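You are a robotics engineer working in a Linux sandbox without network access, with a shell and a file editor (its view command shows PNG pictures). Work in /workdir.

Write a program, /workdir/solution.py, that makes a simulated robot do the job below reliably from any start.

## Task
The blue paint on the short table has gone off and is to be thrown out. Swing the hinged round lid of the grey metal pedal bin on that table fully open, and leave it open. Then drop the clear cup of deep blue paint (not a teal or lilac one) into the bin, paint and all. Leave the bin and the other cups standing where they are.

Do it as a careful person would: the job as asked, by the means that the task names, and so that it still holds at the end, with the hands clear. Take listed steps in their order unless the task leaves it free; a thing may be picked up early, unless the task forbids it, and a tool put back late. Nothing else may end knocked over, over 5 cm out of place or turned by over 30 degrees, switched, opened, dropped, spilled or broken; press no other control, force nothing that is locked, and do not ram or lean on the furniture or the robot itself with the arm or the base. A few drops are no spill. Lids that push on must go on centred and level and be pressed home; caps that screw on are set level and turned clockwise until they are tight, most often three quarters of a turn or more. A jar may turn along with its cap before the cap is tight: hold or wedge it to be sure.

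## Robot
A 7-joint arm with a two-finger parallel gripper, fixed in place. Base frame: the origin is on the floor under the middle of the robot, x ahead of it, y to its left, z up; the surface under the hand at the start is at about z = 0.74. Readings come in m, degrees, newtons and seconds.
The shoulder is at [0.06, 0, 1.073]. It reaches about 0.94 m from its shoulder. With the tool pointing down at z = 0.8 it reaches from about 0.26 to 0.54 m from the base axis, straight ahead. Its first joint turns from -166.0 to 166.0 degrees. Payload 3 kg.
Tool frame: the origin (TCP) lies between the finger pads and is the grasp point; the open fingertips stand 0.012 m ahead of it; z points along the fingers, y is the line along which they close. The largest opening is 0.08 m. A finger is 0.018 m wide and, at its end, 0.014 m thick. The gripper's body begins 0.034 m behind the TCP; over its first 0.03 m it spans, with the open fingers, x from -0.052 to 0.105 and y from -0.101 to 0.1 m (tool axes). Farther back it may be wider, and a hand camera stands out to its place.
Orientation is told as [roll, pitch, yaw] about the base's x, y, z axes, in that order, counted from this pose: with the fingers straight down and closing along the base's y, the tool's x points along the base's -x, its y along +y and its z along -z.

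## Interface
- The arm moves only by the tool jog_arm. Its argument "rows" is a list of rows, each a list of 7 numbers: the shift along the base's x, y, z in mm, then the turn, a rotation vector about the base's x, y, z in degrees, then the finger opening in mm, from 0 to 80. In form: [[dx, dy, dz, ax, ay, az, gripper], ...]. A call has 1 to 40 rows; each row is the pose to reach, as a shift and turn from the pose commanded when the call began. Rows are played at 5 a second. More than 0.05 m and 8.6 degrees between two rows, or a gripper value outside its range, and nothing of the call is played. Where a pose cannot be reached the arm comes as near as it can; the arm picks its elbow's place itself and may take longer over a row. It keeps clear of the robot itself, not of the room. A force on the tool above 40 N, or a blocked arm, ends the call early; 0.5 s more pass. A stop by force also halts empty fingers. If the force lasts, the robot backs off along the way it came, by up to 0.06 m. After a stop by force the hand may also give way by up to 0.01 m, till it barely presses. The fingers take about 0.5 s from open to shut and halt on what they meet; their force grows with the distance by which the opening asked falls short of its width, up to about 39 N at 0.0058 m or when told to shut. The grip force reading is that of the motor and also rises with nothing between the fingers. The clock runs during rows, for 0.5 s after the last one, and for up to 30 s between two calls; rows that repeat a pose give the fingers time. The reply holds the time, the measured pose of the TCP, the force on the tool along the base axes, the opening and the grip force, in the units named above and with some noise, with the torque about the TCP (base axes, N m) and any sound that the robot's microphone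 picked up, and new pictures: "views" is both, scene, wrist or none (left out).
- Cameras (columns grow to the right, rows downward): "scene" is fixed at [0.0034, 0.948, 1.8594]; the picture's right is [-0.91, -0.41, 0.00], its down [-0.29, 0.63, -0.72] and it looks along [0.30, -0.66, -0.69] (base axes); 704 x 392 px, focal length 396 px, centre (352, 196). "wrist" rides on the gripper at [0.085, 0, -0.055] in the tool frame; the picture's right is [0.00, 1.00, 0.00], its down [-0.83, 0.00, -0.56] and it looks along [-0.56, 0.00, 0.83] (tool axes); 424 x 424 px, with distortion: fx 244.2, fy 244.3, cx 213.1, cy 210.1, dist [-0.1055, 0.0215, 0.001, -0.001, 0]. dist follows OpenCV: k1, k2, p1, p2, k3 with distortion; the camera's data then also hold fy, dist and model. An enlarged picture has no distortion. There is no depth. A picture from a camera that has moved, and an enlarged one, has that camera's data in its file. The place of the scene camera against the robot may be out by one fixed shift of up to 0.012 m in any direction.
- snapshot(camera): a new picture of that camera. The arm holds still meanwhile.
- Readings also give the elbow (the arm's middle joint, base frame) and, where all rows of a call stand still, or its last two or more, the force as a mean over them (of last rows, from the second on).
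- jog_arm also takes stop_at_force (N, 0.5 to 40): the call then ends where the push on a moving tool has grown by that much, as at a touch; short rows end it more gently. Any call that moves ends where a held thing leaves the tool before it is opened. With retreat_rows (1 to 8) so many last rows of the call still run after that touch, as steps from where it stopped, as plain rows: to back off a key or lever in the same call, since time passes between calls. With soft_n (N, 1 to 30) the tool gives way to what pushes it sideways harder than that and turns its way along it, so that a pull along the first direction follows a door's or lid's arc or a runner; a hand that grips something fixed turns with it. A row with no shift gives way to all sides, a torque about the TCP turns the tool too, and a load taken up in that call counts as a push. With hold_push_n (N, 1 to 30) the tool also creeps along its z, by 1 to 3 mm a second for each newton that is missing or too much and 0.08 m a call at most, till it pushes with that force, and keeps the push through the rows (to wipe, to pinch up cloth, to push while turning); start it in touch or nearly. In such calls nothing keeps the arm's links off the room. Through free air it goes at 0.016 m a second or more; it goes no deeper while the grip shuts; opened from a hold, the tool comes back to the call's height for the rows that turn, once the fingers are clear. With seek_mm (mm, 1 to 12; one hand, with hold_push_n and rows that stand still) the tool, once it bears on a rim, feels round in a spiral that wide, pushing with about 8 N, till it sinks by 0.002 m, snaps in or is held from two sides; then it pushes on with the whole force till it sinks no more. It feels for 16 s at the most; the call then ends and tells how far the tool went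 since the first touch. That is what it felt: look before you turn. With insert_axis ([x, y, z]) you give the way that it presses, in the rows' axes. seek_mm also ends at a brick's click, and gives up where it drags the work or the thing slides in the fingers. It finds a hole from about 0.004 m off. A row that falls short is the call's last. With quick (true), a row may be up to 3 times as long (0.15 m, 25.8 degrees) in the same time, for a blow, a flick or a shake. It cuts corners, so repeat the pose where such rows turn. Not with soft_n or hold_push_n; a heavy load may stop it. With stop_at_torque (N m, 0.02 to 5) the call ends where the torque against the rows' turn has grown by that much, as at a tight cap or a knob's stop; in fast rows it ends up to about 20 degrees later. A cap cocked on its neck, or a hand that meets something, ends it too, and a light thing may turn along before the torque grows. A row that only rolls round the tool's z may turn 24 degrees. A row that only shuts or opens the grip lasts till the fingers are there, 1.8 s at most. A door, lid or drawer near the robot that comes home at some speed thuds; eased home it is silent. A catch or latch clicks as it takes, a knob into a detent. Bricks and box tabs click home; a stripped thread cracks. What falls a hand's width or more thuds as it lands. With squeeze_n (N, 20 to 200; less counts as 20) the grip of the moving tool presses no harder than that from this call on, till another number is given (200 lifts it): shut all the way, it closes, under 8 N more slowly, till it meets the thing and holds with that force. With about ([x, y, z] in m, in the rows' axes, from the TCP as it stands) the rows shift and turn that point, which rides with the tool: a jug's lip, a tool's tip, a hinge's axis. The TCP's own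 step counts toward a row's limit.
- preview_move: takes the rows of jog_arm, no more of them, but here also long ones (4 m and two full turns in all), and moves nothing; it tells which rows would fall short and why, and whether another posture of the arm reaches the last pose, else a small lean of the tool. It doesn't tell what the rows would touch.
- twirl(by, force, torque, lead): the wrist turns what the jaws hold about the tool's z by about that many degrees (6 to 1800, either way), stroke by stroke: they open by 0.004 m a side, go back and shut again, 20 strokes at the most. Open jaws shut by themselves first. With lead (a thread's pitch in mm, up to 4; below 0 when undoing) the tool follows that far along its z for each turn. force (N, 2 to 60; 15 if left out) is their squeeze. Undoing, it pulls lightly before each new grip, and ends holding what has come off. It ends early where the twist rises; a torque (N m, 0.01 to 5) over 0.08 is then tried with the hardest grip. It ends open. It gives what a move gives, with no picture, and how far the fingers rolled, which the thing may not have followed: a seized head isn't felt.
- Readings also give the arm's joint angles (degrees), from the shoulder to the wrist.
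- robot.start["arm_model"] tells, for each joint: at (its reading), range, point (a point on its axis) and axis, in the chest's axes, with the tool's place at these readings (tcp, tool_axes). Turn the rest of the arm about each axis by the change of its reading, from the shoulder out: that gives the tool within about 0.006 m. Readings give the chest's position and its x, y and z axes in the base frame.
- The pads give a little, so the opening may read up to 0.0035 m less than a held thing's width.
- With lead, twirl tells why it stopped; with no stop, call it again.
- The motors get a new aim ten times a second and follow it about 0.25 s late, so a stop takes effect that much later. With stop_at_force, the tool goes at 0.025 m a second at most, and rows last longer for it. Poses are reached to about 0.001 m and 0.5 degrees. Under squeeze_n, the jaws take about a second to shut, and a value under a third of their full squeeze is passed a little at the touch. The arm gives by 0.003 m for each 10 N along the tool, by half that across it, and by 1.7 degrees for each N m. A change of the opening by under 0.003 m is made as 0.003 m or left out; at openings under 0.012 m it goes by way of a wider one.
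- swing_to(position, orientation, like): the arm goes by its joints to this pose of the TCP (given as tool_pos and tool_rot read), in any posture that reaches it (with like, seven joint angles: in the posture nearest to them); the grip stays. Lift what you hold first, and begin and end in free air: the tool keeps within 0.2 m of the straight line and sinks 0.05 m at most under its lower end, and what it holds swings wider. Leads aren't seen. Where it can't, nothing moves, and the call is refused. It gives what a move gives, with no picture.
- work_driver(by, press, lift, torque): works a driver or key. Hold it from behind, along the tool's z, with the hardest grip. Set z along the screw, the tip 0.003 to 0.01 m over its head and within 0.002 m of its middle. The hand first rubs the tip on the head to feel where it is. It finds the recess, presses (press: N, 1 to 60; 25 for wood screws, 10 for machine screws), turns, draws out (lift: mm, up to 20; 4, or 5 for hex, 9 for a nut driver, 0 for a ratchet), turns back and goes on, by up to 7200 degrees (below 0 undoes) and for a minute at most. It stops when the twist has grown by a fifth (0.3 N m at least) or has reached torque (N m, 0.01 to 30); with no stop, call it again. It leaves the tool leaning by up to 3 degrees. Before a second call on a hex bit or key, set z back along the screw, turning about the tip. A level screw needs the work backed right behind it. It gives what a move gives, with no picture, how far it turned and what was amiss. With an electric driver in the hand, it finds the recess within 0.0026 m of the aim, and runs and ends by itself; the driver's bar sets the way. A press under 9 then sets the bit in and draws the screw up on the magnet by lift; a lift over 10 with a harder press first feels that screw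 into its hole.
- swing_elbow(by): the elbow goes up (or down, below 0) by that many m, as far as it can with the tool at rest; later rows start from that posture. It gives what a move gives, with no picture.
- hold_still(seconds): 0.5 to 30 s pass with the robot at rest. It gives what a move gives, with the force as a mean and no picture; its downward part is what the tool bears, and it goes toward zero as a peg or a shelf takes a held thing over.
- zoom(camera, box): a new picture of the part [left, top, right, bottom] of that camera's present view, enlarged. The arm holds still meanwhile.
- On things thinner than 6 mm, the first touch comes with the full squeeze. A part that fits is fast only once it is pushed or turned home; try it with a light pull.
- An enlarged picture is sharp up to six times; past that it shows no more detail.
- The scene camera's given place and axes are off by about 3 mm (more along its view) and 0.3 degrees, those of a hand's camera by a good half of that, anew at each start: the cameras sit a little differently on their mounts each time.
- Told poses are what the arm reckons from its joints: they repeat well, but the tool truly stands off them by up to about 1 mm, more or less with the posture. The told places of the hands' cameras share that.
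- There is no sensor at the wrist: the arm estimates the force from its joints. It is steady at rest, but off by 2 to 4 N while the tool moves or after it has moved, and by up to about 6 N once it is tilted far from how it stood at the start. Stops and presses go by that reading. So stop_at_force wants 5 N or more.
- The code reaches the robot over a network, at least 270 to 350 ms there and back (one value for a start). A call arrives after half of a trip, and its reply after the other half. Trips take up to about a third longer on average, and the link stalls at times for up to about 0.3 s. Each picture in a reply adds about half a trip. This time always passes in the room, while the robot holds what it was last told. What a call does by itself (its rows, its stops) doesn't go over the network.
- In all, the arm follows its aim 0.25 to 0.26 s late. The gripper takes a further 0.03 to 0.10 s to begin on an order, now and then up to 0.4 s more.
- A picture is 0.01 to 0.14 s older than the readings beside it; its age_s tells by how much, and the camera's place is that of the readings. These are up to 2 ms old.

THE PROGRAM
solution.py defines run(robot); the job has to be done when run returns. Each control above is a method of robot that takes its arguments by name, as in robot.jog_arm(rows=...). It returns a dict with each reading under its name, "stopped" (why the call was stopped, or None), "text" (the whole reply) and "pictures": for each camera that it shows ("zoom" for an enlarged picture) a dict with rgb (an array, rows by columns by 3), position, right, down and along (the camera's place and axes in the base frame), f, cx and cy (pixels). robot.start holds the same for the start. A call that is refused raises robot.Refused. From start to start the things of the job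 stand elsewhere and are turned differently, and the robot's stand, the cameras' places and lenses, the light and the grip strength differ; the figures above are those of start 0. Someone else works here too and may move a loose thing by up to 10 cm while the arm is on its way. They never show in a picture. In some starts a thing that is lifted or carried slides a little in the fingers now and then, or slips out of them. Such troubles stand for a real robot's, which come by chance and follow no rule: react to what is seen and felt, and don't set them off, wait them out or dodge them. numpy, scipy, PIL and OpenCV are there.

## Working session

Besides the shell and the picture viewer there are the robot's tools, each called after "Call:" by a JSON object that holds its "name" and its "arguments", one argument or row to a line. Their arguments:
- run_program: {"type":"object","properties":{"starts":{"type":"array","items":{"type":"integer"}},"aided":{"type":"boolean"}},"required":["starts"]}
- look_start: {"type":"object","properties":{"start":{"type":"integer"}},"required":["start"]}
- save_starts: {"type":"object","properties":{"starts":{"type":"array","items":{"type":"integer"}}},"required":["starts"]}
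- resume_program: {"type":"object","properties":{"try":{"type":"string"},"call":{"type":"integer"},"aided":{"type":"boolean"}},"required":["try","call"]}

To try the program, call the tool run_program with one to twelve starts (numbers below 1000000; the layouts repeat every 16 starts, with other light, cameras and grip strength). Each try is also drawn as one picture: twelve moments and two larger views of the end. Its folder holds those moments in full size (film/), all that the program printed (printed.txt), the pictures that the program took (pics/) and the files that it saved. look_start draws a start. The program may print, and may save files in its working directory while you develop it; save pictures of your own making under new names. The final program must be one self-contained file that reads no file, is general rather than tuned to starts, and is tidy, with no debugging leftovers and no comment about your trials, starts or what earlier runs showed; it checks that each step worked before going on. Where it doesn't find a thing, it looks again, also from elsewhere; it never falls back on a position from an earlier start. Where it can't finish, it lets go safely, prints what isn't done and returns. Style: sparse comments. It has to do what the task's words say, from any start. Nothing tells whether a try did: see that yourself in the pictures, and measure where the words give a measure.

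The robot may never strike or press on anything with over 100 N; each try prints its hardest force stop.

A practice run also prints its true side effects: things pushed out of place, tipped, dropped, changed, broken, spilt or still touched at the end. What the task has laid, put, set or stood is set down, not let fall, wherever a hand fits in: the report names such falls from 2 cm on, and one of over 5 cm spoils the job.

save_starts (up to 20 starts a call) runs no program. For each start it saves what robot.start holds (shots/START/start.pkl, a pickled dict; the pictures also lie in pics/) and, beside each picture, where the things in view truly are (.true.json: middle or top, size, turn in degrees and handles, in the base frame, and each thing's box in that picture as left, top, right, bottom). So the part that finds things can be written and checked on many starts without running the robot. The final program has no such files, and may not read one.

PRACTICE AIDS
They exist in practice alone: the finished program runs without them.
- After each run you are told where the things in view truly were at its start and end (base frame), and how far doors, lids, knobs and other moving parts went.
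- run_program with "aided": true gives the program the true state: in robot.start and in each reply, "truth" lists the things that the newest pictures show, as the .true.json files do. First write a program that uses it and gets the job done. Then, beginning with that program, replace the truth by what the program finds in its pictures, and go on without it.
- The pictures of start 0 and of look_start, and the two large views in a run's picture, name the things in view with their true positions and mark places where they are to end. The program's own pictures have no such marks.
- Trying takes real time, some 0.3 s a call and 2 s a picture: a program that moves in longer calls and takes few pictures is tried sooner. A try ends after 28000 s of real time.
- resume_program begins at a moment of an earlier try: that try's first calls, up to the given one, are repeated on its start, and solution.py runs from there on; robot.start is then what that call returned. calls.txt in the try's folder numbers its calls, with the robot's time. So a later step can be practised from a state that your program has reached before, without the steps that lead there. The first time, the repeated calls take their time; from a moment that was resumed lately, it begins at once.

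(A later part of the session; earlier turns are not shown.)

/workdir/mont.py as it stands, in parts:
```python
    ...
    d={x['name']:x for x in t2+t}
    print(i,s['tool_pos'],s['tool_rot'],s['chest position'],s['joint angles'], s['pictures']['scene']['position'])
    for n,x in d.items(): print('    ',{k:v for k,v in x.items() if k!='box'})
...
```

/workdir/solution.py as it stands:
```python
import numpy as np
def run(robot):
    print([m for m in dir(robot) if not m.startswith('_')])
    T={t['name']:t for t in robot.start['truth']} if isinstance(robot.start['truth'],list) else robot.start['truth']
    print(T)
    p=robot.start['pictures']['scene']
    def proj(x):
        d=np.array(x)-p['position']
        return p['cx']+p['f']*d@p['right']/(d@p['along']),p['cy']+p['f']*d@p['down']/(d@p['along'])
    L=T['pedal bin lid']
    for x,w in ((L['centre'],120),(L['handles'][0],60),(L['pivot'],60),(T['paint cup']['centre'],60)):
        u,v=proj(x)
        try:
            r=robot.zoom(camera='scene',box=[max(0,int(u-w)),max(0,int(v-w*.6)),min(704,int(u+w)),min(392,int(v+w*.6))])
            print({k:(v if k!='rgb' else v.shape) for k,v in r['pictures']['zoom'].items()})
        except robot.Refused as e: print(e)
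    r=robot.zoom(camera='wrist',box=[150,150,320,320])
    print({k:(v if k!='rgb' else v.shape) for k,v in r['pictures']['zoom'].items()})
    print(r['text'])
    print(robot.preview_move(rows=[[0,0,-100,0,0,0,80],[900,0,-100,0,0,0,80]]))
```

Call:
{"name": "run_program", "arguments": {
  "starts": [7,8],
  "aided": true
}}

```text
start 7: the program ran to its end; ended at 3 s after 6 calls; force stops 0; side effects: none; picture: runs/002_start7/film.png
truly, at the start (base frame, m): pedal bin lid middle [0.316, 0.418, 1.103], turned to -0.0 degrees (shut 0.0, open 94.0); paint cup middle [0.083, 0.364, 0.783], turned 129.0 degrees; pedal bin middle [0.317, 0.418, 0.912], turned -85.0 degrees
truly, at the end (base frame, m): pedal bin lid middle [0.316, 0.418, 1.103], turned to -0.0 degrees (shut 0.0, open 94.0); paint cup middle [0.083, 0.364, 0.783], turned 129.0 degrees; pedal bin middle [0.317, 0.418, 0.912], turned -85.0 degrees
truly, parts that move: pedal bin lid turns from 0 (shut) to 94 (open) degrees: -0 at the start, -0 to -0 on the way, -0 at the end
[0.0, 94.0]}, 'paint cup': {'name': 'paint cup', 'centre': [0.083, 0.364, 0.783], 'size': [0.066, 0.063, 0.085], 'yaw': 129.0, 'tilt': 0, 'foot_top_z': [0.74, 0.825]}, 'pedal bin': {'name': 'pedal bin', 'centre': [0.317, 0.418, 0.912], 'size': [0.25, 0.25, 0.345], 'yaw': -85.0, 'tilt': 0, 'foot_top_z': [0.74, 1.085]}}
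{'position': array([-0.1696,  1.0376,  1.6541]), 'right': array([-0.8664, -0.4993,  0.    ]), 'down': array([-0.226 ,  0.3921, -0.8917]), 'along': array([ 0.4453, -0.7726, -0.4526]), 'f': 1008.5, 'cx': 471.8, 'cy': 49.0, 'age_s': 0.039, 'rgb': (392, 704, 3)}
{'position': array([-0.1696,  1.0376,  1.6541]), 'right': array([-0.8664, -0.4993,  0.    ]), 'down': array([-0.226 ,  0.3921, -0.8917]), 'along': array([ 0.4453, -0.7726, -0.4526]), 'f': 2017.0, 'cx': 330.2, 'cy': -196.0, 'age_s': 0.032, 'rgb': (392, 704, 3)}
{'position': array([-0.1696,  1.0376,  1.6541]), 'right': array([-0.8664, -0.4993,  0.    ]), 'down': array([-0.226 ,  0.3921, -0.8917]), 'along': array([ 0.4453, -0.7726, -0.4526]), 'f': 2017.0, 'cx': 809.3, 'cy': -54.4, 'age_s': 0.039, 'rgb': (392, 704, 3)}
{'position': array([-0.1696,  1.0376,  1.6541]), 'right': array([-0.8664, -0.4993,  0.    ]), 'down': array([-0.226 ,  0.3921, -0.8917]), 'along': array([ 0.4453, -0.7726, -0.4526]), 'f': 2135.6, 'cx': 109.9, 'cy': -737.9, 'age_s': 0.056, 'rgb': (392, 704, 3)}
{'position': array([0.1955, 0.1847, 1.5157]), 'right': array([ 5.e-04,  1.e+00, -5.e-04]), 'down': array([ 0.8271, -0.    ,  0.5621]), 'along': array([ 5.621e-01, -7.000e-04, -8.271e-01]), 'f': 586.9, 'cx': 155.7, 'cy': 148.7, 'age_s': 0.049, 'rgb': (424, 424, 3)}
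2.40 times; it has an f, cx and cy of its own
{'stopped': None, 'text': 'would fall short: row 2 (row 2: the arm is stretched; short by 0.538 m and 0.0 degrees; no clear posture reaches the last pose from here)', 'would fall short': 'row 2 (row 2: the arm is stretched; short by 0.538 m and 0.0 degrees; no clear posture reaches the last pose from here)', 'truth': [{'name': 'pedal bin lid', 'centre': [0.316, 0.418, 1.103], 'handles': [[0.18, 0.407, 1.091]], 'moves': 'turns', 'axis': [-0.08, 1.0, 0.0], 'pivot': [0.442, 0.428, 1.089], 'now': -0.0, 'shut_open': [0.0, 94.0]}, {'name': 'paint cup', 'centre': [0.083, 0.364, 0.783], 'size': [0.066, 0.063, 0.085], 'yaw': 129.0, 'tilt': 0, 'foot_top_z': [0.74, 0.825]}, {'name': 'pedal bin', 'centre': [0.317, 0.418, 0.912], 'size': [0.25, 0.25, 0.345], 'yaw': -85.0, 'tilt': 0, 'foot_top_z': [0.74, 1.085]}], 'pictures': {}}

start 8: the program ran to its end; ended at 3 s after 6 calls; force stops 0; side effects: none; picture: runs/002_start8/film.png
truly, at the start (base frame, m): pedal bin lid middle [0.463, 0.53, 1.103], turned to -0.0 degrees (shut 0.0, open 94.0); paint cup middle [0.212, 0.574, 0.783], turned 89.0 degrees; pedal bin middle [0.462, 0.53, 0.912], turned 74.0 degrees
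truly, at the end (base frame, m): pedal bin lid middle [0.463, 0.53, 1.103], turned to -0.0 degrees (shut 0.0, open 94.0); paint cup middle [0.212, 0.574, 0.783], turned 89.0 degrees; pedal bin middle [0.462, 0.53, 0.912], turned 74.0 degrees
truly, parts that move: pedal bin lid turns from 0 (shut) to 94 (open) degrees: -0 at the start, -0 to -0 on the way, -0 at the end
.0, 'shut_open': [0.0, 94.0]}, 'paint cup': {'name': 'paint cup', 'centre': [0.212, 0.574, 0.783], 'size': [0.066, 0.063, 0.085], 'yaw': 89.0, 'tilt': 0, 'foot_top_z': [0.74, 0.825]}, 'pedal bin': {'name': 'pedal bin', 'centre': [0.462, 0.53, 0.912], 'size': [0.25, 0.25, 0.345], 'yaw': 74.0, 'tilt': 0, 'foot_top_z': [0.74, 1.085]}}
{'position': array([ 0.4229, -0.0673,  1.8667]), 'right': array([0.9786, 0.2058, 0.    ]), 'down': array([ 0.144 , -0.6846, -0.7146]), 'along': array([-0.147 ,  0.6993, -0.6996]), 'f': 1109.8, 'cx': 164.2, 'cy': 29.9, 'age_s': 0.099, 'rgb': (392, 704, 3)}
{'position': array([ 0.4229, -0.0673,  1.8667]), 'right': array([0.9786, 0.2058, 0.    ]), 'down': array([ 0.144 , -0.6846, -0.7146]), 'along': array([-0.147 ,  0.6993, -0.6996]), 'f': 2219.6, 'cx': -334.0, 'cy': -277.7, 'age_s': 0.092, 'rgb': (392, 704, 3)}
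{'position': array([ 0.4229, -0.0673,  1.8667]), 'right': array([0.9786, 0.2058, 0.    ]), 'down': array([ 0.144 , -0.6846, -0.7146]), 'along': array([-0.147 ,  0.6993, -0.6996]), 'f': 2219.6, 'cx': 243.1, 'cy': -49.0, 'age_s': 0.097, 'rgb': (392, 704, 3)}
{'position': array([ 0.4229, -0.0673,  1.8667]), 'right': array([0.9786, 0.2058, 0.    ]), 'down': array([ 0.144 , -0.6846, -0.7146]), 'along': array([-0.147 ,  0.6993, -0.6996]), 'f': 2219.6, 'cx': 488.1, 'cy': -348.4, 'age_s': 0.086, 'rgb': (392, 704, 3)}
{'position': array([0.0039, 0.3243, 1.5154]), 'right': array([-1.1e-03,  1.0e+00, -9.0e-04]), 'down': array([0.8266, 0.0014, 0.5628]), 'along': array([ 5.628e-01, -1.000e-04, -8.266e-01]), 'f': 586.9, 'cx': 155.7, 'cy': 148.7, 'age_s': 0.036, 'rgb': (424, 424, 3)}
2.40 times; it has an f, cx and cy of its own
{'stopped': None, 'text': 'would fall short: row 2 (row 2: the arm is stretched; short by 0.41 m and 0.0 degrees; no clear posture reaches the last pose from here)', 'would fall short': 'row 2 (row 2: the arm is stretched; short by 0.41 m and 0.0 degrees; no clear posture reaches the last pose from here)', 'truth': [{'name': 'pedal bin lid', 'centre': [0.463, 0.53, 1.103], 'handles': [[0.593, 0.492, 1.091]], 'moves': 'turns', 'axis': [-0.28, -0.96, 0.0], 'pivot': [0.342, 0.565, 1.089], 'now': -0.0, 'shut_open': [0.0, 94.0]}, {'name': 'paint cup', 'centre': [0.212, 0.574, 0.783], 'size': [0.066, 0.063, 0.085], 'yaw': 89.0, 'tilt': 0, 'foot_top_z': [0.74, 0.825]}, {'name': 'pedal bin', 'centre': [0.462, 0.53, 0.912], 'size': [0.25, 0.25, 0.345], 'yaw': 74.0, 'tilt': 0, 'foot_top_z': [0.74, 1.085]}], 'pictures': {}}
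```

```bash
cd /workdir; ls -R runs/002_start7; head -c 600 runs/002_start7/printed.txt; cat runs/002_start7/calls.txt; python3 -c "
import cv2,glob,numpy as np
ims=[cv2.imread(f) for r in ('7','8') for f in sorted(glob.glob(f'runs/002_start{r}/pics/*zoom*.png'))]
ims=[m for m in ims if m.shape[1]==704]
cv2.imwrite('pics/z.png',np.vstack([np.hstack([ims[i],ims[i+4]]) for i in range(4)]))
"
```

```text
runs/002_start7:
calls.txt
film
film.png
pics
printed.txt
solution.py

runs/002_start7/film:
00_0s.png
01_0s.png
02_0s.png
03_0s.png
04_0s.png
05_0s.png
06_3s.png
07_3s.png
08_3s.png
09_3s.png
10_3s.png
11_3s.png

runs/002_start7/pics:
000_scene.json
000_scene.png
000_wrist.json
000_wrist.png
001_zoom.json
001_zoom.png
002_zoom.json
002_zoom.png
003_zoom.json
003_zoom.png
004_zoom.json
004_zoom.png
005_zoom.json
005_zoom.png
['Refused', 'start']
{'pedal bin lid': {'name': 'pedal bin lid', 'centre': [0.316, 0.418, 1.103], 'handles': [[0.18, 0.407, 1.091]], 'moves': 'turns', 'axis': [-0.08, 1.0, 0.0], 'pivot': [0.442, 0.428, 1.089], 'now': -0.0, 'shut_open': [0.0, 94.0]}, 'paint cup': {'name': 'paint cup', 'centre': [0.083, 0.364, 0.783], 'size': [0.066, 0.063, 0.085], 'yaw': 129.0, 'tilt': 0, 'foot_top_z': [0.74, 0.825]}, 'pedal bin': {'name': 'pedal bin', 'centre': [0.317, 0.418, 0.912], 'size': [0.25, 0.25, 0.345], 'yaw': -85.0, 'tilt': 0, 'foot_top_z': [0.74, 1.085]}}
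{'position': array([-0.1696,  1.0376,  1.6541 0.2 s zoom
2 0.6 s zoom
3 1.1 s zoom
4 1.5 s zoom
5 2.0 s zoom
6 2.4 s preview_move
```

View /workdir/pics/z.png

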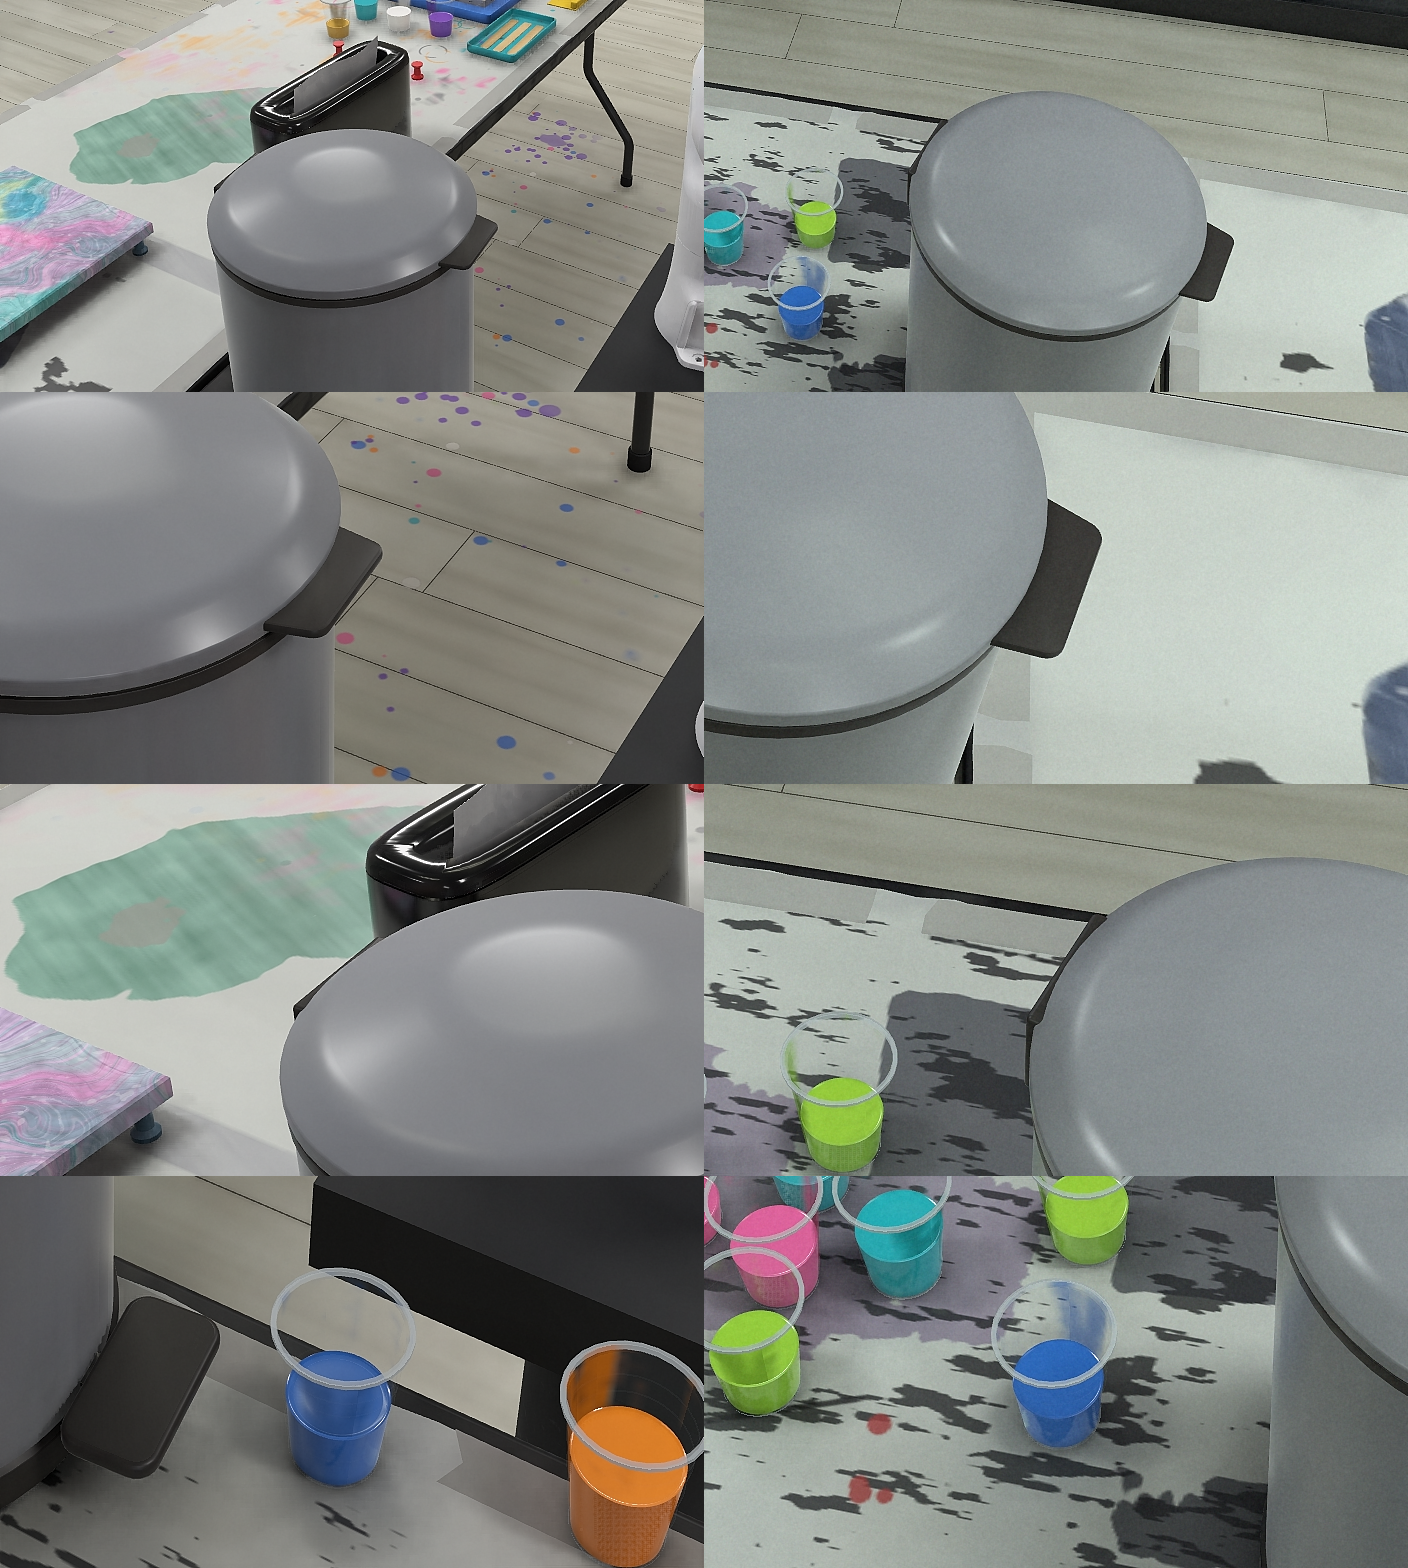

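```bash
cd /workdir; cat > lib0.py <<'E'
import numpy as np, json, cv2, pickle
def loadpic(f):
    p=json.load(open(f+'.json')); p={k:(np.array(v) if isinstance(v,list) else v) for k,v in p.items()}
    p['rgb']=cv2.imread(f+'.png')[...,::-1].copy(); return p
def back(p,u,v,z):
    d=p['along']+p['right']*(u-p['cx'])/p['f']+p['down']*(v-p['cy'])/p['f']
    return p['position']+d*(z-p['position'][2])/d[2]
E
python3 -c "
from lib0 import *
p=loadpic('runs/002_start8/pics/002_zoom')
c=np.array([.4625,.53,0]); f=np.array([.96,-.28,0]); s=np.array([.28,.96,0])
for u,v in [(1048,499),(1104,528),(1058,661),(993,645),(1047,520),(1028,590)]:
    x=back(p,u-704,v-392,1.093)-c; print(round(x@f,4),round(x@s,4))
s=pickle.load(open('shots/2/start.pkl','rb'))
m=s['arm_model']; print(m)
P=np.array(m['point']);A=np.array(m['axis'])
print(np.linalg.norm(np.diff(P,axis=0),axis=1), np.linalg.norm(P[-1]-m['tcp']))
"
```

```text
0.1195 0.0425
0.1443 0.039
0.1448 -0.0328
0.1199 -0.0378
0.1221 0.0317
0.1249 -0.0059
{'at': [1.54, -30.38, 10.29, 86.1, 6.38, 123.67, 13.88], 'range': [[-164.0, 164.0], [-99.0, 99.0], [-164.0, 164.0], [6.0, 174.0], [-164.0, 164.0], [-33.0, 179.0], [-209.0, 119.0]], 'point': [[0.06, 0.0, 0.0], [0.06, 0.0, 0.0], [-0.0998, -0.0043, 0.2726], [-0.0301, 0.0123, 0.3137], [0.2335, 0.0869, 0.5951], [0.2335, 0.0869, 0.5951], [0.3189, 0.1084, 0.4881]], 'axis': [[0.0, 0.0, 1.0], [-0.0269, 0.9996, 0.0], [-0.5055, -0.0136, 0.8627], [-0.1806, 0.9794, -0.0904], [0.8073, 0.2001, 0.5552], [-0.2419, 0.9703, 0.0021], [0.0004, 0.0022, -1.0]], 'slides': [False, False, False, False, False, False, False], 'tcp': [0.319, 0.1087, 0.3881], 'tool_axes': [[-1.0, -0.0022, -0.0004], [-0.0022, 1.0, 0.0022], [0.0004, 0.0022, -1.0]]}
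[0.         0.3160147  0.08260061 0.39272902 0.         0.13857998] 0.10000049999874999
```

```bash
cd /workdir; cat > base.py <<'E'
import numpy as np
from scipy.spatial.transform import Rotation as Rot

DOWN = np.diag([-1.0, 1.0, -1.0])
UP = np.array([0.0, 0.0, 1.0])

def unit(v):
    v = np.asarray(v, float)
    return v / np.linalg.norm(v, axis=-1, keepdims=True)

def to_matrix(rpy):
    return Rot.from_euler('xyz', rpy, degrees=True).as_matrix() @ DOWN

def to_rpy(R):
    return Rot.from_matrix(R @ DOWN).as_euler('xyz', degrees=True)

def frame(z, y):
    z = unit(z)
    y = unit(y - z * (y @ z))
    return np.column_stack([np.cross(y, z), y, z])

class Chain:
    def __init__(self, start):
        m = start['arm_model']
        o, A = np.array(start['chest position']), np.array(start['chest axes']).T
        self.at = np.radians(m['at'])
        self.lo, self.hi = np.radians(m['range']).T
        self.point = np.array(m['point']) @ A.T + o
        self.axis = unit(np.array(m['axis']) @ A.T)
        self.tcp = A @ m['tcp'] + o
        self.R = Rot.from_matrix(A @ np.array(m['tool_axes']).T).as_matrix()
        self.K = np.array([np.cross(np.eye(3), a) for a in self.axis])

    def fk(self, q):
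        d = np.asarray(q) - self.at
        R = np.broadcast_to(np.eye(3), d.shape[:-1] + (3, 3))
        t = np.zeros(d.shape[:-1] + (3,))
        pts, axes = [], []
        for j in range(7):
            pts.append(R @ self.point[j] + t)
            axes.append(R @ self.axis[j])
            a = d[..., j, None, None]
            R = R @ (np.eye(3) + np.sin(a) * self.K[j] + (1 - np.cos(a)) * (self.K[j] @ self.K[j]))
            t = pts[-1] - R @ self.point[j]
        return R @ self.tcp + t, R @ self.R, np.stack(pts, -2), np.stack(axes, -2)

    def ik(self, p, R, q, steps=40, margin=0.05):
        q = np.array(q, float)
        for _ in range(steps):
            t, Q, pts, axes = self.fk(q)
            E = (R @ np.swapaxes(Q, -1, -2))
            w = Rot.from_matrix(E.reshape(-1, 3, 3)).as_rotvec().reshape(t.shape)
            e = np.concatenate([p - t, 0.3 * w], -1)
            J = np.concatenate([np.cross(axes, t[..., None, :] - pts), 0.3 * axes], -1)
            dq = (J @ np.linalg.solve(np.swapaxes(J, -1, -2) @ J + 1e-3 * np.eye(6), e[..., None]))[..., 0]
            dq *= np.minimum(1, 0.4 / (np.abs(dq).max(-1, keepdims=True) + 1e-9))
            q = np.clip(q + dq, self.lo + margin, self.hi - margin)
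        return q, np.linalg.norm(e, axis=-1)

class Arm:
    def __init__(self, robot):
        self.robot = robot
        self.chain = Chain(robot.start)
        self.grip = 80.0
        self.read(robot.start)

    def read(self, r):
        self.last = r
        self.p, self.R = np.array(r['tool_pos']), to_matrix(r['tool_rot'])
        self.q = np.radians(r['joint angles'])
        return r

    def rows(self, poses, step, turn):
        out, p0, R0 = [], self.p, self.R
        for p, R in poses:
            w = Rot.from_matrix(R @ R0.T).as_rotvec()
            n = max(1, int(np.ceil(max(np.linalg.norm(p - p0) / step, np.degrees(np.linalg.norm(w)) / turn))))
            for k in range(1, n + 1):
                out.append((p0 + (p - p0) * k / n, Rot.from_rotvec(w * k / n).as_matrix() @ R0))
            p0, R0 = p, R
        return out

    def move(self, poses, step=0.03, turn=6.0, grip=None, **kw):
        if grip is not None: self.grip = grip
        todo = self.rows(poses, step, turn)
        while todo:
            part, todo = todo[:40], todo[40:]
            rows = [[*map(float, (p - self.p) * 1000), *map(float, Rot.from_matrix(R @ self.R.T).as_rotvec(degrees=True)), float(self.grip)] for p, R in part]
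            r = self.read(self.robot.jog_arm(rows=rows, **kw))
            if r['stopped']: break
        return r

    def swing(self, q):
        p, R = self.chain.fk(q)[:2]
        return self.read(self.robot.swing_to(position=p.tolist(), orientation=to_rpy(R).tolist(), like=np.degrees(q).tolist()))
E
cat > exp.py <<'E'
def run(robot):
    a=Arm(robot)
    T={t['name']:t for t in robot.start['truth']}
    L=T['pedal bin lid']; P=np.array(L['pivot']); H=np.array(L['handles'][0])
    f=unit((H-P)*[1,1,0]); s=np.cross(UP,f)
    def show(tag,r):
        t={t['name']:t for t in r.get('truth',[])}
        print(tag,r['stopped'],r['tool_pos'],r['tool_rot'],r['force'],r['width'],r['joint angles'],t.get('pedal bin lid',{}).get('now'),t.get('pedal bin',{}).get('centre'),[l for l in r['text'].split('\n') if 'sound' in l or 'short' in l])
    def pose(th,pitch,rad=0.265,off=0.0):
        th=np.radians(th); pitch=np.radians(pitch)
        e=f*np.cos(th)+UP*np.sin(th); n=-f*np.sin(th)+UP*np.cos(th)
        z=-f*np.cos(pitch)-UP*np.sin(pitch)
        y=-f*np.sin(pitch)+UP*np.cos(pitch)
        return P+e*rad+n*(0.002+off), frame(z,sg*y)
    best=None
    rng=np.random.default_rng(0)
    for sg in (1,-1):
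        p,R=pose(0,10,0.33)
        q,e=a.chain.ik(p,R,np.clip(a.q+rng.normal(0,.7,(40,7)),a.chain.lo,a.chain.hi))
        for qq in q[e<1e-3]:
            c=np.linalg.norm(qq-a.q)
            if best is None or c<best[0]: best=(c,qq,sg)
    c,q,sg=best
    print(best, np.degrees(q))
    p,R=pose(0,10,0.33)
    q1,e=a.chain.ik(p+[0,0,.15],R,q)
    print(np.degrees(q1),e)
    show('swing',a.swing(q1))
    show('pre',a.move([(p,R)],grip=30,views='both'))
    robot.zoom(camera='wrist',box=[110,130,320,340])
    robot.zoom(camera='scene',box=[280,180,460,320])
    show('in',a.move([pose(0,10)],step=0.01,stop_at_force=8,views='both'))
    robot.zoom(camera='scene',box=[280,180,460,320])
    for th in (10,20,30,45):
        show('th%d'%th,a.move([pose(th,10+th*.6)],step=0.01,views='scene'))
    show('back',a.move([pose(40,35)],step=0.01,views='scene'))
    show('back',a.move([pose(35,32)],step=0.01,views='scene'))
    for th in (45,55,65,75,80,85,90,94):
        show('th%d'%th,a.move([pose(th,10+th*.6)],step=0.01,views='scene'))
    show('out',a.move([pose(94,66,0.33)],step=0.01,views='both',grip=50))
    robot.zoom(camera='scene',box=[200,100,460,320])
E
cat base.py exp.py > solution.py
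```

```text
(no output)
```

Call:
{"name": "run_program", "arguments": {
  "starts": [7],
  "aided": true
}}

```text
start 7: the program ran to its end; ended at 38 s after 22 calls; force stops 0; side effects: none; picture: runs/003_start7/film.png
truly, at the start (base frame, m): pedal bin lid middle [0.316, 0.418, 1.103], turned to -0.0 degrees (shut 0.0, open 94.0); paint cup middle [0.083, 0.364, 0.783], turned 129.0 degrees; pedal bin middle [0.317, 0.418, 0.912], turned -85.0 degrees
truly, at the end (base frame, m): pedal bin lid middle [0.458, 0.429, 1.215], turned to 91.2 degrees (shut 0.0, open 94.0); paint cup middle [0.083, 0.364, 0.783], turned 129.0 degrees; pedal bin middle [0.317, 0.418, 0.912], turned -85.0 degrees
truly, parts that move: pedal bin lid turns from 0 (shut) to 94 (open) degrees: -0 at the start, -0 to 92.5 on the way, 91.2 at the end; pedal turns from 0 (shut) to 6 (open) degrees: -0 at the start, -0 to -0 on the way, -0 at the end
.3] -0.0 [0.317, 0.418, 0.912] []
in None [0.1777, 0.4066, 1.0912] [-80.0, -0.1, 94.8] [-2.8, 2.8, -1.4] 0.0303 [43.2, -25.4, 54.7, 149.7, -66.9, 69.5, 40.2] -0.0 [0.317, 0.418, 0.912] []
th10 None [0.1824, 0.4078, 1.1373] [-74.0, 0.1, 94.3] [-2.4, 3.0, -3.9] 0.0306 [47.9, -31.3, 45.6, 147.6, -60.0, 65.2, 27.9] 7.0 [0.317, 0.418, 0.912] []
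th20 None [0.1938, 0.4087, 1.1814] [-68.0, -0.1, 94.6] [-3.6, 2.0, -3.0] 0.0306 [50.7, -34.5, 37.7, 144.5, -54.3, 62.9, 16.9] 16.8 [0.317, 0.418, 0.912] []
th30 None [0.215, 0.4084, 1.223] [-61.9, 0.2, 94.7] [-3.5, 2.2, -2.6] 0.0306 [52.0, -35.1, 30.8, 139.9, -49.1, 62.5, 6.3] 26.8 [0.317, 0.418, 0.912] []
th45 None [0.2565, 0.4135, 1.2772] [-53.0, -0.2, 94.5] [-3.2, 1.0, -2.1] 0.0303 [52.0, -31.8, 22.9, 130.2, -41.6, 63.9, -6.7] 41.9 [0.317, 0.418, 0.912] []
back None [0.2409, 0.4122, 1.2617] [-54.7, 0.0, 94.5] [-1.6, 1.5, -2.6] 0.0306 [53.8, -32.7, 23.9, 132.9, -43.5, 64.3, -3.1] 37.0 [0.317, 0.418, 0.912] []
back None [0.2268, 0.4106, 1.2418] [-58.3, -0.1, 94.4] [-2.0, 3.2, -3.5] 0.0306 [53.4, -33.9, 27.0, 136.6, -46.5, 63.3, 2.0] 31.6 [0.317, 0.418, 0.912] []
th45 None [0.2567, 0.4131, 1.2785] [-52.9, 0.3, 94.6] [-3.2, 2.1, -2.4] 0.0303 [53.2, -31.6, 22.0, 129.8, -42.0, 64.7, -7.1] 42.2 [0.317, 0.418, 0.912] []
th55 None [0.292, 0.4158, 1.3074] [-46.8, -0.1, 94.8] [-4.4, 1.2, 0.0] 0.0303 [52.8, -27.9, 17.3, 122.6, -37.0, 66.2, -15.2] 52.2 [0.317, 0.418, 0.912] []
th65 None [0.3319, 0.4191, 1.3313] [-40.9, -0.1, 94.5] [-4.0, 0.9, 0.9] 0.0303 [51.9, -22.6, 13.4, 113.9, -32.1, 69.1, -22.6] 62.6 [0.317, 0.418, 0.912] []
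th75 None [0.3744, 0.4223, 1.347] [-35.4, -0.1, 94.7] [-4.6, -0.5, 5.8] 0.03 [50.8, -16.6, 10.0, 105.1, -27.3, 72.1, -29.8] 72.6 [0.317, 0.418, 0.912] []
th80 None [0.3977, 0.4243, 1.3525] [-32.0, -0.2, 94.5] [-4.3, -0.8, 9.0] 0.03 [50.0, -12.9, 8.4, 99.7, -24.4, 74.3, -33.2] 77.9 [0.317, 0.418, 0.912] []
th85 None [0.4213, 0.4262, 1.3556] [-29.2, 0.1, 94.7] [-4.1, -0.7, 13.5] 0.0297 [49.1, -8.9, 7.1, 94.3, -22.1, 76.6, -36.6] 83.3 [0.317, 0.418, 0.912] []
th90 None [0.4438, 0.4278, 1.3566] [-26.1, -0.3, 94.5] [-2.4, 1.6, 17.1] 0.0294 [48.2, -5.0, 5.8, 88.9, -19.2, 78.9, -39.5] 88.3 [0.317, 0.418, 0.912] []
th94 None [0.4626, 0.4294, 1.3558] [-23.7, 0.2, 94.6] [1.0, 0.9, 23.6] 0.0291 [47.4, -1.2, 5.1, 83.8, -17.6, 81.5, -42.0] 92.5 [0.317, 0.418, 0.912] []
out None [0.4681, 0.4312, 1.4054] [-23.3, 0.4, 94.5] [-0.5, 0.3, -1.9] 0.0501 [47.4, 4.8, 5.7, 68.3, -17.9, 91.1, -44.5] 91.2 [0.317, 0.418, 0.912] []
```

```bash
cd /workdir; head -8 runs/003_start7/printed.txt | cut -c1-300; ls runs/003_start7/pics | grep png | tr '\n' ' '; python3 -c "
import cv2,glob,numpy as np
fs=sorted(glob.glob(f'runs/003_start7/pics/*zoom*.png'))+sorted(glob.glob(f'runs/003_start7/pics/*wrist*.png'))[1:3]
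ims=[cv2.imread(f) for f in fs]
o=np.zeros((3*424,1408,3),np.uint8)
for i,m in enumerate(ims): o[i//2*424:i//2*424+m.shape[0],i%2*704:i%2*704+m.shape[1]]=m
cv2.imwrite('pics/z.png',o)
"
```

```text
(np.float64(2.037939744026773), array([ 0.8844854 , -0.39390912,  1.01260501,  2.56258374, -1.05457158,
        1.38188758,  0.7079244 ]), -1) [ 50.67728024 -22.56933031  58.0179936  146.82523306 -60.4225005
  79.17632612  40.56108029]
[ 55.91019107 -37.02602401  45.8194781  139.06567379 -56.09727227
  78.46141779  17.69853542] 4.513687900679165e-16
swing None [0.1134, 0.4014, 1.2409] [-80.3, 0.1, 94.4] [-2.4, 2.5, -1.3] 0.0801 [55.2, -37.2, 46.4, 139.1, -56.0, 78.4, 17.6] -0.0 [0.317, 0.418, 0.912] []
pre None [0.1127, 0.4016, 1.0909] [-79.8, 0.0, 94.8] [-2.1, 2.4, -1.4] 0.0303 [47.6, -25.2, 60.6, 147.2, -58.8, 76.6, 39.3] -0.0 [0.317, 0.418, 0.912] []
in None [0.1777, 0.4066, 1.0912] [-80.0, -0.1, 94.8] [-2.8, 2.8, -1.4] 0.0303 [43.2, -25.4, 54.7, 149.7, -66.9, 69.5, 40.2] -0.0 [0.317, 0.418, 0.912] []
000_scene.png 000_wrist.png 002_scene.png 002_wrist.png 003_zoom.png 004_zoom.png 005_scene.png 005_wrist.png 006_zoom.png 007_scene.png 008_scene.png 009_scene.png 010_scene.png 011_scene.png 012_scene.png 013_scene.png 014_scene.png 015_scene.png 016_scene.png 017_scene.png 018_scene.png 019_scene.png 020_scene.png 021_scene.png 021_wrist.png 022_zoom.png 
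```

View /workdir/pics/z.png

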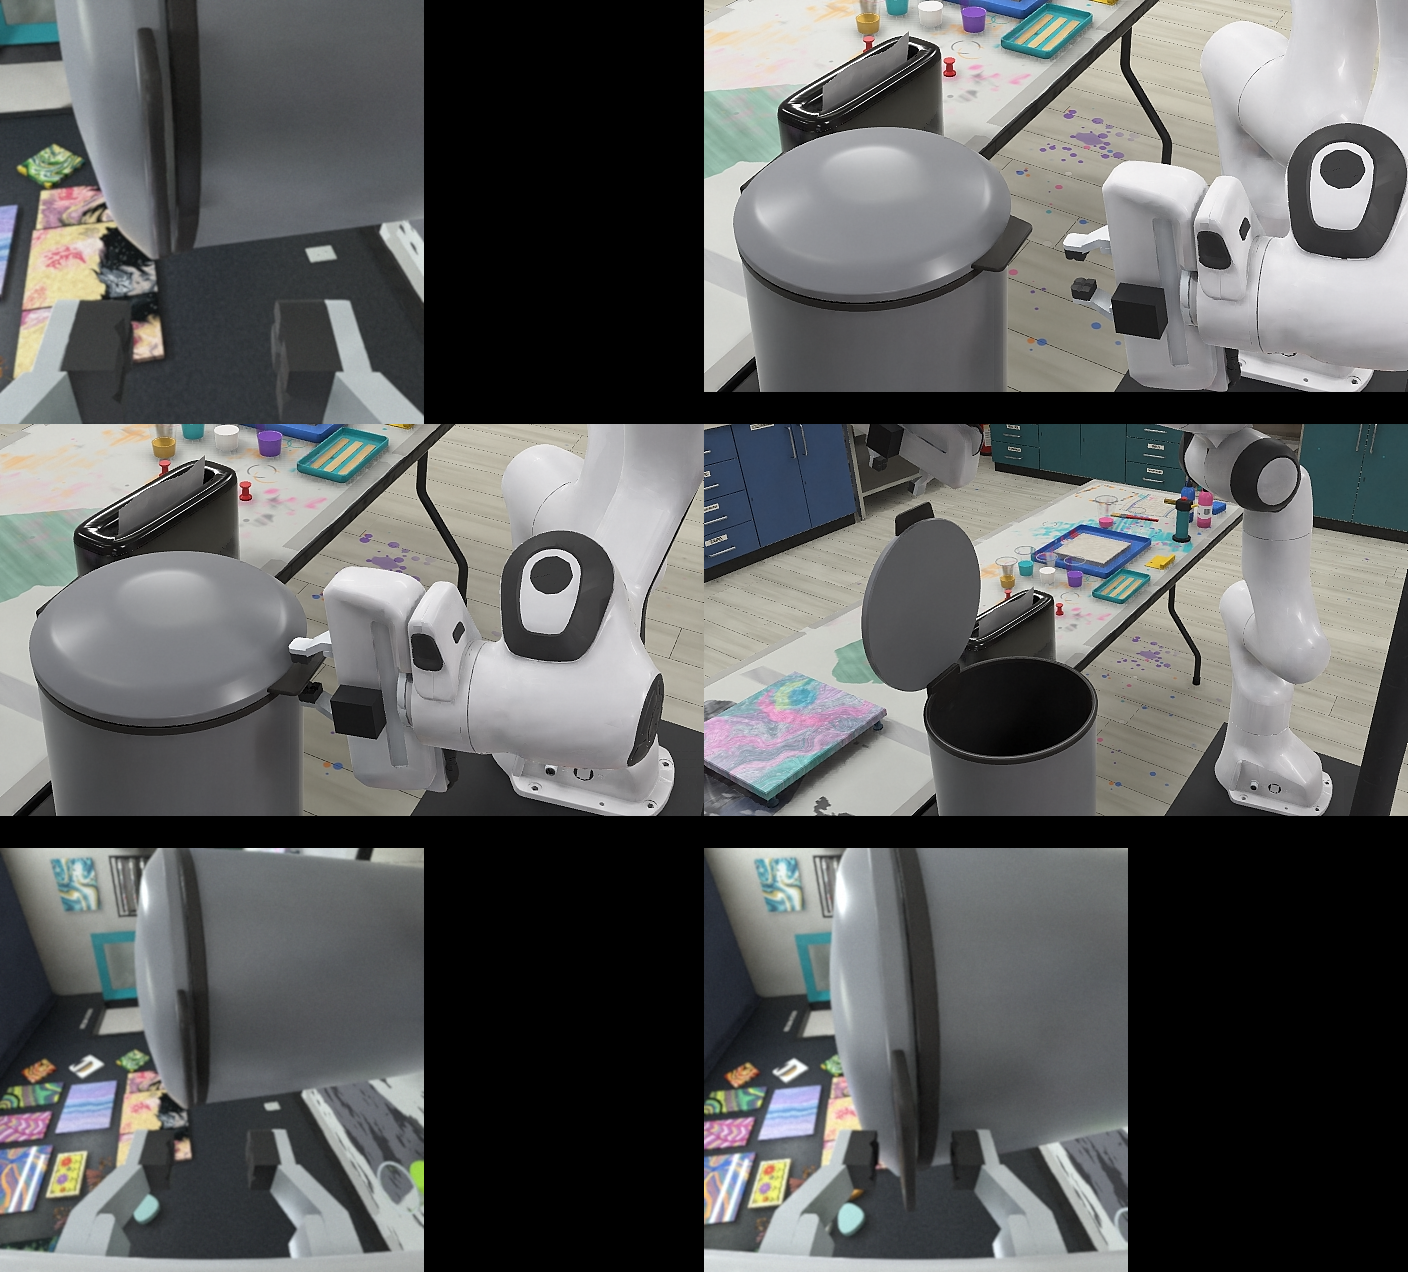

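View /workdir/runs/003_start7/film.png

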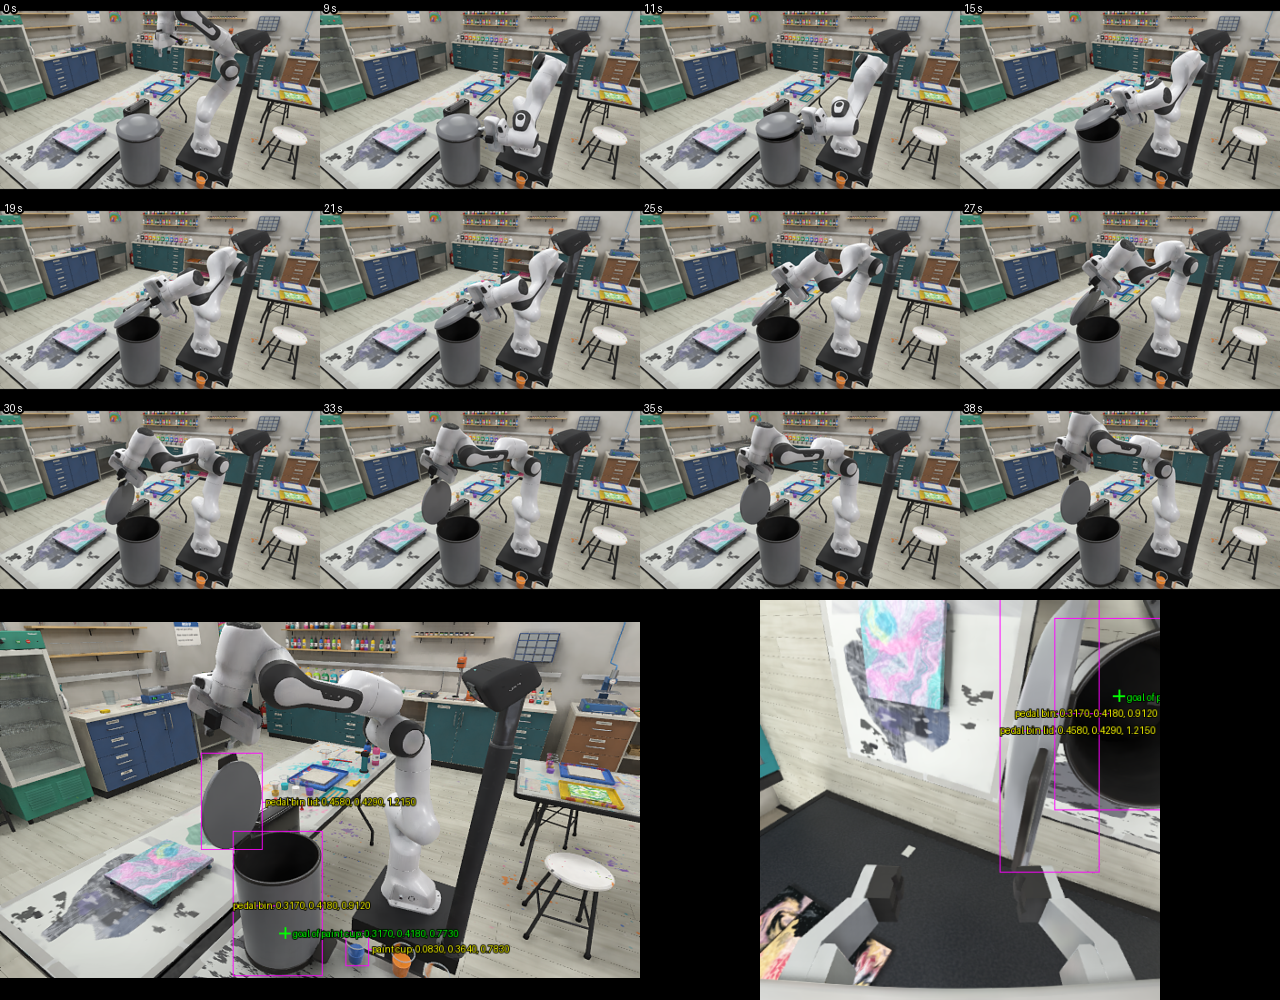

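```bash
cd /workdir; cat > exp.py <<'E'
def run(robot):
    a=Arm(robot)
    T={t['name']:t for t in robot.start['truth']}
    L=T['pedal bin lid']; P=np.array(L['pivot']); H=np.array(L['handles'][0])
    f=unit((H-P)*[1,1,0]); s=np.cross(UP,f)
    def show(tag,r):
        t={t['name']:t for t in r.get('truth',[])}
        print(tag,r['stopped'],r['tool_pos'],r['force'],r['width'],t.get('pedal bin lid',{}).get('now'),t.get('pedal bin',{}).get('centre'),t.get('pedal bin',{}).get('tilt'),[l for l in r['text'].split('\n') if 'sound' in l or 'short' in l or 'heard' in l])
    def pose(th,pitch,rad=0.265,off=-0.012):
        th=np.radians(th); pitch=np.radians(pitch)
        e=f*np.cos(th)+UP*np.sin(th); n=-f*np.sin(th)+UP*np.cos(th)
        z=-f*np.cos(pitch)-UP*np.sin(pitch)
        R=frame(z,-s)
        return P+e*rad+n*off-0.012*z, R
    sc=robot.start['pictures']['scene']
    def zoom(x,w):
        d=x-sc['position']; u,v=sc['cx']+sc['f']*d@sc['right']/(d@sc['along']),sc['cy']+sc['f']*d@sc['down']/(d@sc['along'])
        robot.zoom(camera='scene',box=[int(u-w),int(v-w*.56),int(u+w),int(v+w*.56)])
    rng=np.random.default_rng(0)
    p,R=pose(0,30,0.33)
    q,e=a.chain.ik(p+[0,0,.15],R,np.clip(a.q+rng.normal(0,.7,(40,7)),a.chain.lo,a.chain.hi))
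    q=q[e<1e-3]; q=q[np.argmin(np.linalg.norm(q-a.q,axis=1))]
    print(np.degrees(q))
    show('swing',a.swing(q))
    show('pre',a.move([pose(0,30,0.33,-0.03)],grip=0,views='both'))
    zoom(a.p,60)
    robot.zoom(camera='wrist',box=[140,220,290,370])
    show('in',a.move([pose(0,30,0.263,-0.03)],step=0.01,views='both'))
    zoom(a.p,60)
    show('up',a.move([pose(th,30,0.263) for th in range(0,61,5)],step=0.015,views='scene'))
    for th in (55,70,65,75,70,80,75,85,80,90,92,93,94,95,96,97,98,90):
        r=a.move([pose(th,30,0.263,-0.012 if th<60 else -0.005)]*3,step=0.01,views='scene')
        show('th%d'%th,r)
    zoom(a.p,60)
    show('out',a.move([pose(88,30,0.36)],step=0.01,views='both'))
    print(a.last['text'])
    zoom(P+[0,0,.1],110)
E
cat base.py exp.py > solution.py
```

```text
(no output)
```

Call:
{"name": "run_program", "arguments": {
  "starts": [7],
  "aided": true
}}

```text
start 7: the program crashed; ended at 0 s after 1 calls; force stops 0; side effects: none; picture: runs/004_start7/film.png
truly, at the start (base frame, m): pedal bin lid middle [0.316, 0.418, 1.103], turned to -0.0 degrees (shut 0.0, open 94.0); paint cup middle [0.083, 0.364, 0.783], turned 129.0 degrees; pedal bin middle [0.317, 0.418, 0.912], turned -85.0 degrees
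truly, at the end (base frame, m): pedal bin lid middle [0.316, 0.418, 1.103], turned to -0.0 degrees (shut 0.0, open 94.0); paint cup middle [0.083, 0.364, 0.783], turned 129.0 degrees; pedal bin middle [0.317, 0.418, 0.912], turned -85.0 degrees
truly, parts that move: pedal bin lid turns from 0 (shut) to 94 (open) degrees: -0 at the start, -0 to -0 on the way, -0 at the end
[ 24.68406583 -69.69784818  57.43981549 137.82633809  -0.18224655
  62.75175469  66.19453175]
Traceback (most recent call last):
  File "solution.py", line 119, in run
    show('swing',a.swing(q))
                 ~~~~~~~^^^
  File "solution.py", line 95, in swing
    return self.read(self.robot.swing_to(position=p.tolist(), orientation=to_rpy(R).tolist(), like=np.degrees(q).tolist()))
                     ~~~~~~~~~~~~~~~~~~~^^^^^^^^^^^^^^^^^^^^^^^^^^^^^^^^^^^^^^^^^^^^^^^^^^^^^^^^^^^^^^^^^^^^^^^^^^^^^^^^^^
Refused: it found no way there; nothing moved
```

```bash
cd /workdir; cat >> lib0.py <<'E'
def proj(p,X):
    d=np.asarray(X,float)-p['position']; z=d@p['along']; x=d@p['right']/z; y=d@p['down']/z
    if 'dist' in p and p['dist'] is not None:
        k1,k2,p1,p2,k3=p['dist']; r=x*x+y*y; g=1+r*(k1+r*(k2+r*k3))
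        x,y=x*g+2*p1*x*y+p2*(r+2*x*x),y*g+p1*(r+2*y*y)+2*p2*x*y
    return np.stack([p['cx']+p['f']*x,p['cy']+p.get('fy',p['f'])*y],-1)
def tri(obs):
    A=np.zeros((3,3));b=np.zeros(3)
    for p,u,v in obs:
        d=p['along']+p['right']*(u-p['cx'])/p['f']+p['down']*(v-p['cy'])/p['f']; d/=np.linalg.norm(d)
        M=np.eye(3)-np.outer(d,d); A+=M; b+=M@p['position']
    x=np.linalg.solve(A,b); return x,[np.round(proj(p,x)-(u,v),1) for p,u,v in obs]
def shot(i,c='scene'): return pickle.load(open(f'shots/{i}/start.pkl','rb'))['pictures'][c]
E
python3 -c "
from lib0 import *
S={i:shot(i) for i in range(16)}
print('pole base',tri([(S[12],308,215),(S[7],1200-704,748-392),(S[10],424,634-392),(S[14],165,703-392),(S[0],502,310)]))
print('pole top',tri([(S[7],1258-704,530-392),(S[10],446,465-392),(S[13],1157-704,57)]))
print('head',tri([(S[7],1255-704,455-392),(S[10],446,415-392)]))
print('head front L',tri([(S[7],1235-704,460-392),(S[10],462,420-392)]))
import cv2
ims=[cv2.resize(S[7]['rgb'][20:200,460:640,::-1],None,fx=3,fy=3,interpolation=2),cv2.resize(S[10]['rgb'][0:180,340:520,::-1],None,fx=3,fy=3,interpolation=2)]
cv2.imwrite('pics/z.png',np.hstack(ims))
# dispensers
for i,(u,v),(u2,v2) in [(12,(385,210),(385,168)),(4,(398,210),(398,172)),(2,(344,590-392),(340,548-392))]:
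    b=back(S[i],u,v,.74); print(i,b,[ (z,np.round(proj(S[i],[b[0],b[1],z])-(u2,v2))) for z in (.9,.95,1.0)])
"
```

```text
pole base (array([-0.15885809,  0.17437338,  0.74531067]), [array([-0. ,  2.3]), array([0.3, 0.6]), array([-0.3, -2.6]), array([ 0.1, -1.4]), array([-0.5,  1.3])])
pole top (array([-0.1633019 ,  0.16822226,  1.41521649]), [array([ 0.9, -3.2]), array([0.2, 1.1]), array([-0.2,  1.1])])
head (array([-0.12542319,  0.17902361,  1.56195143]), [array([ 0.6, -2.2]), array([-0.1,  1.6])])
head front L (array([-0.09993054,  0.27132197,  1.56131347]), [array([ 0.5, -2.1]), array([-0.1,  1.5])])
12 [-0.22749187  0.4550417   0.74      ] [(0.9, array([2., 6.])), (0.95, array([ 3., -6.])), (1.0, array([  3., -19.]))]
4 [-0.32187439  0.50478635  0.74      ] [(0.9, array([3., 5.])), (0.95, array([ 4., -6.])), (1.0, array([  4., -17.]))]
2 [-0.25840995  0.50391432  0.74      ] [(0.9, array([4., 7.])), (0.95, array([ 3., -4.])), (1.0, array([  3., -16.]))]
```

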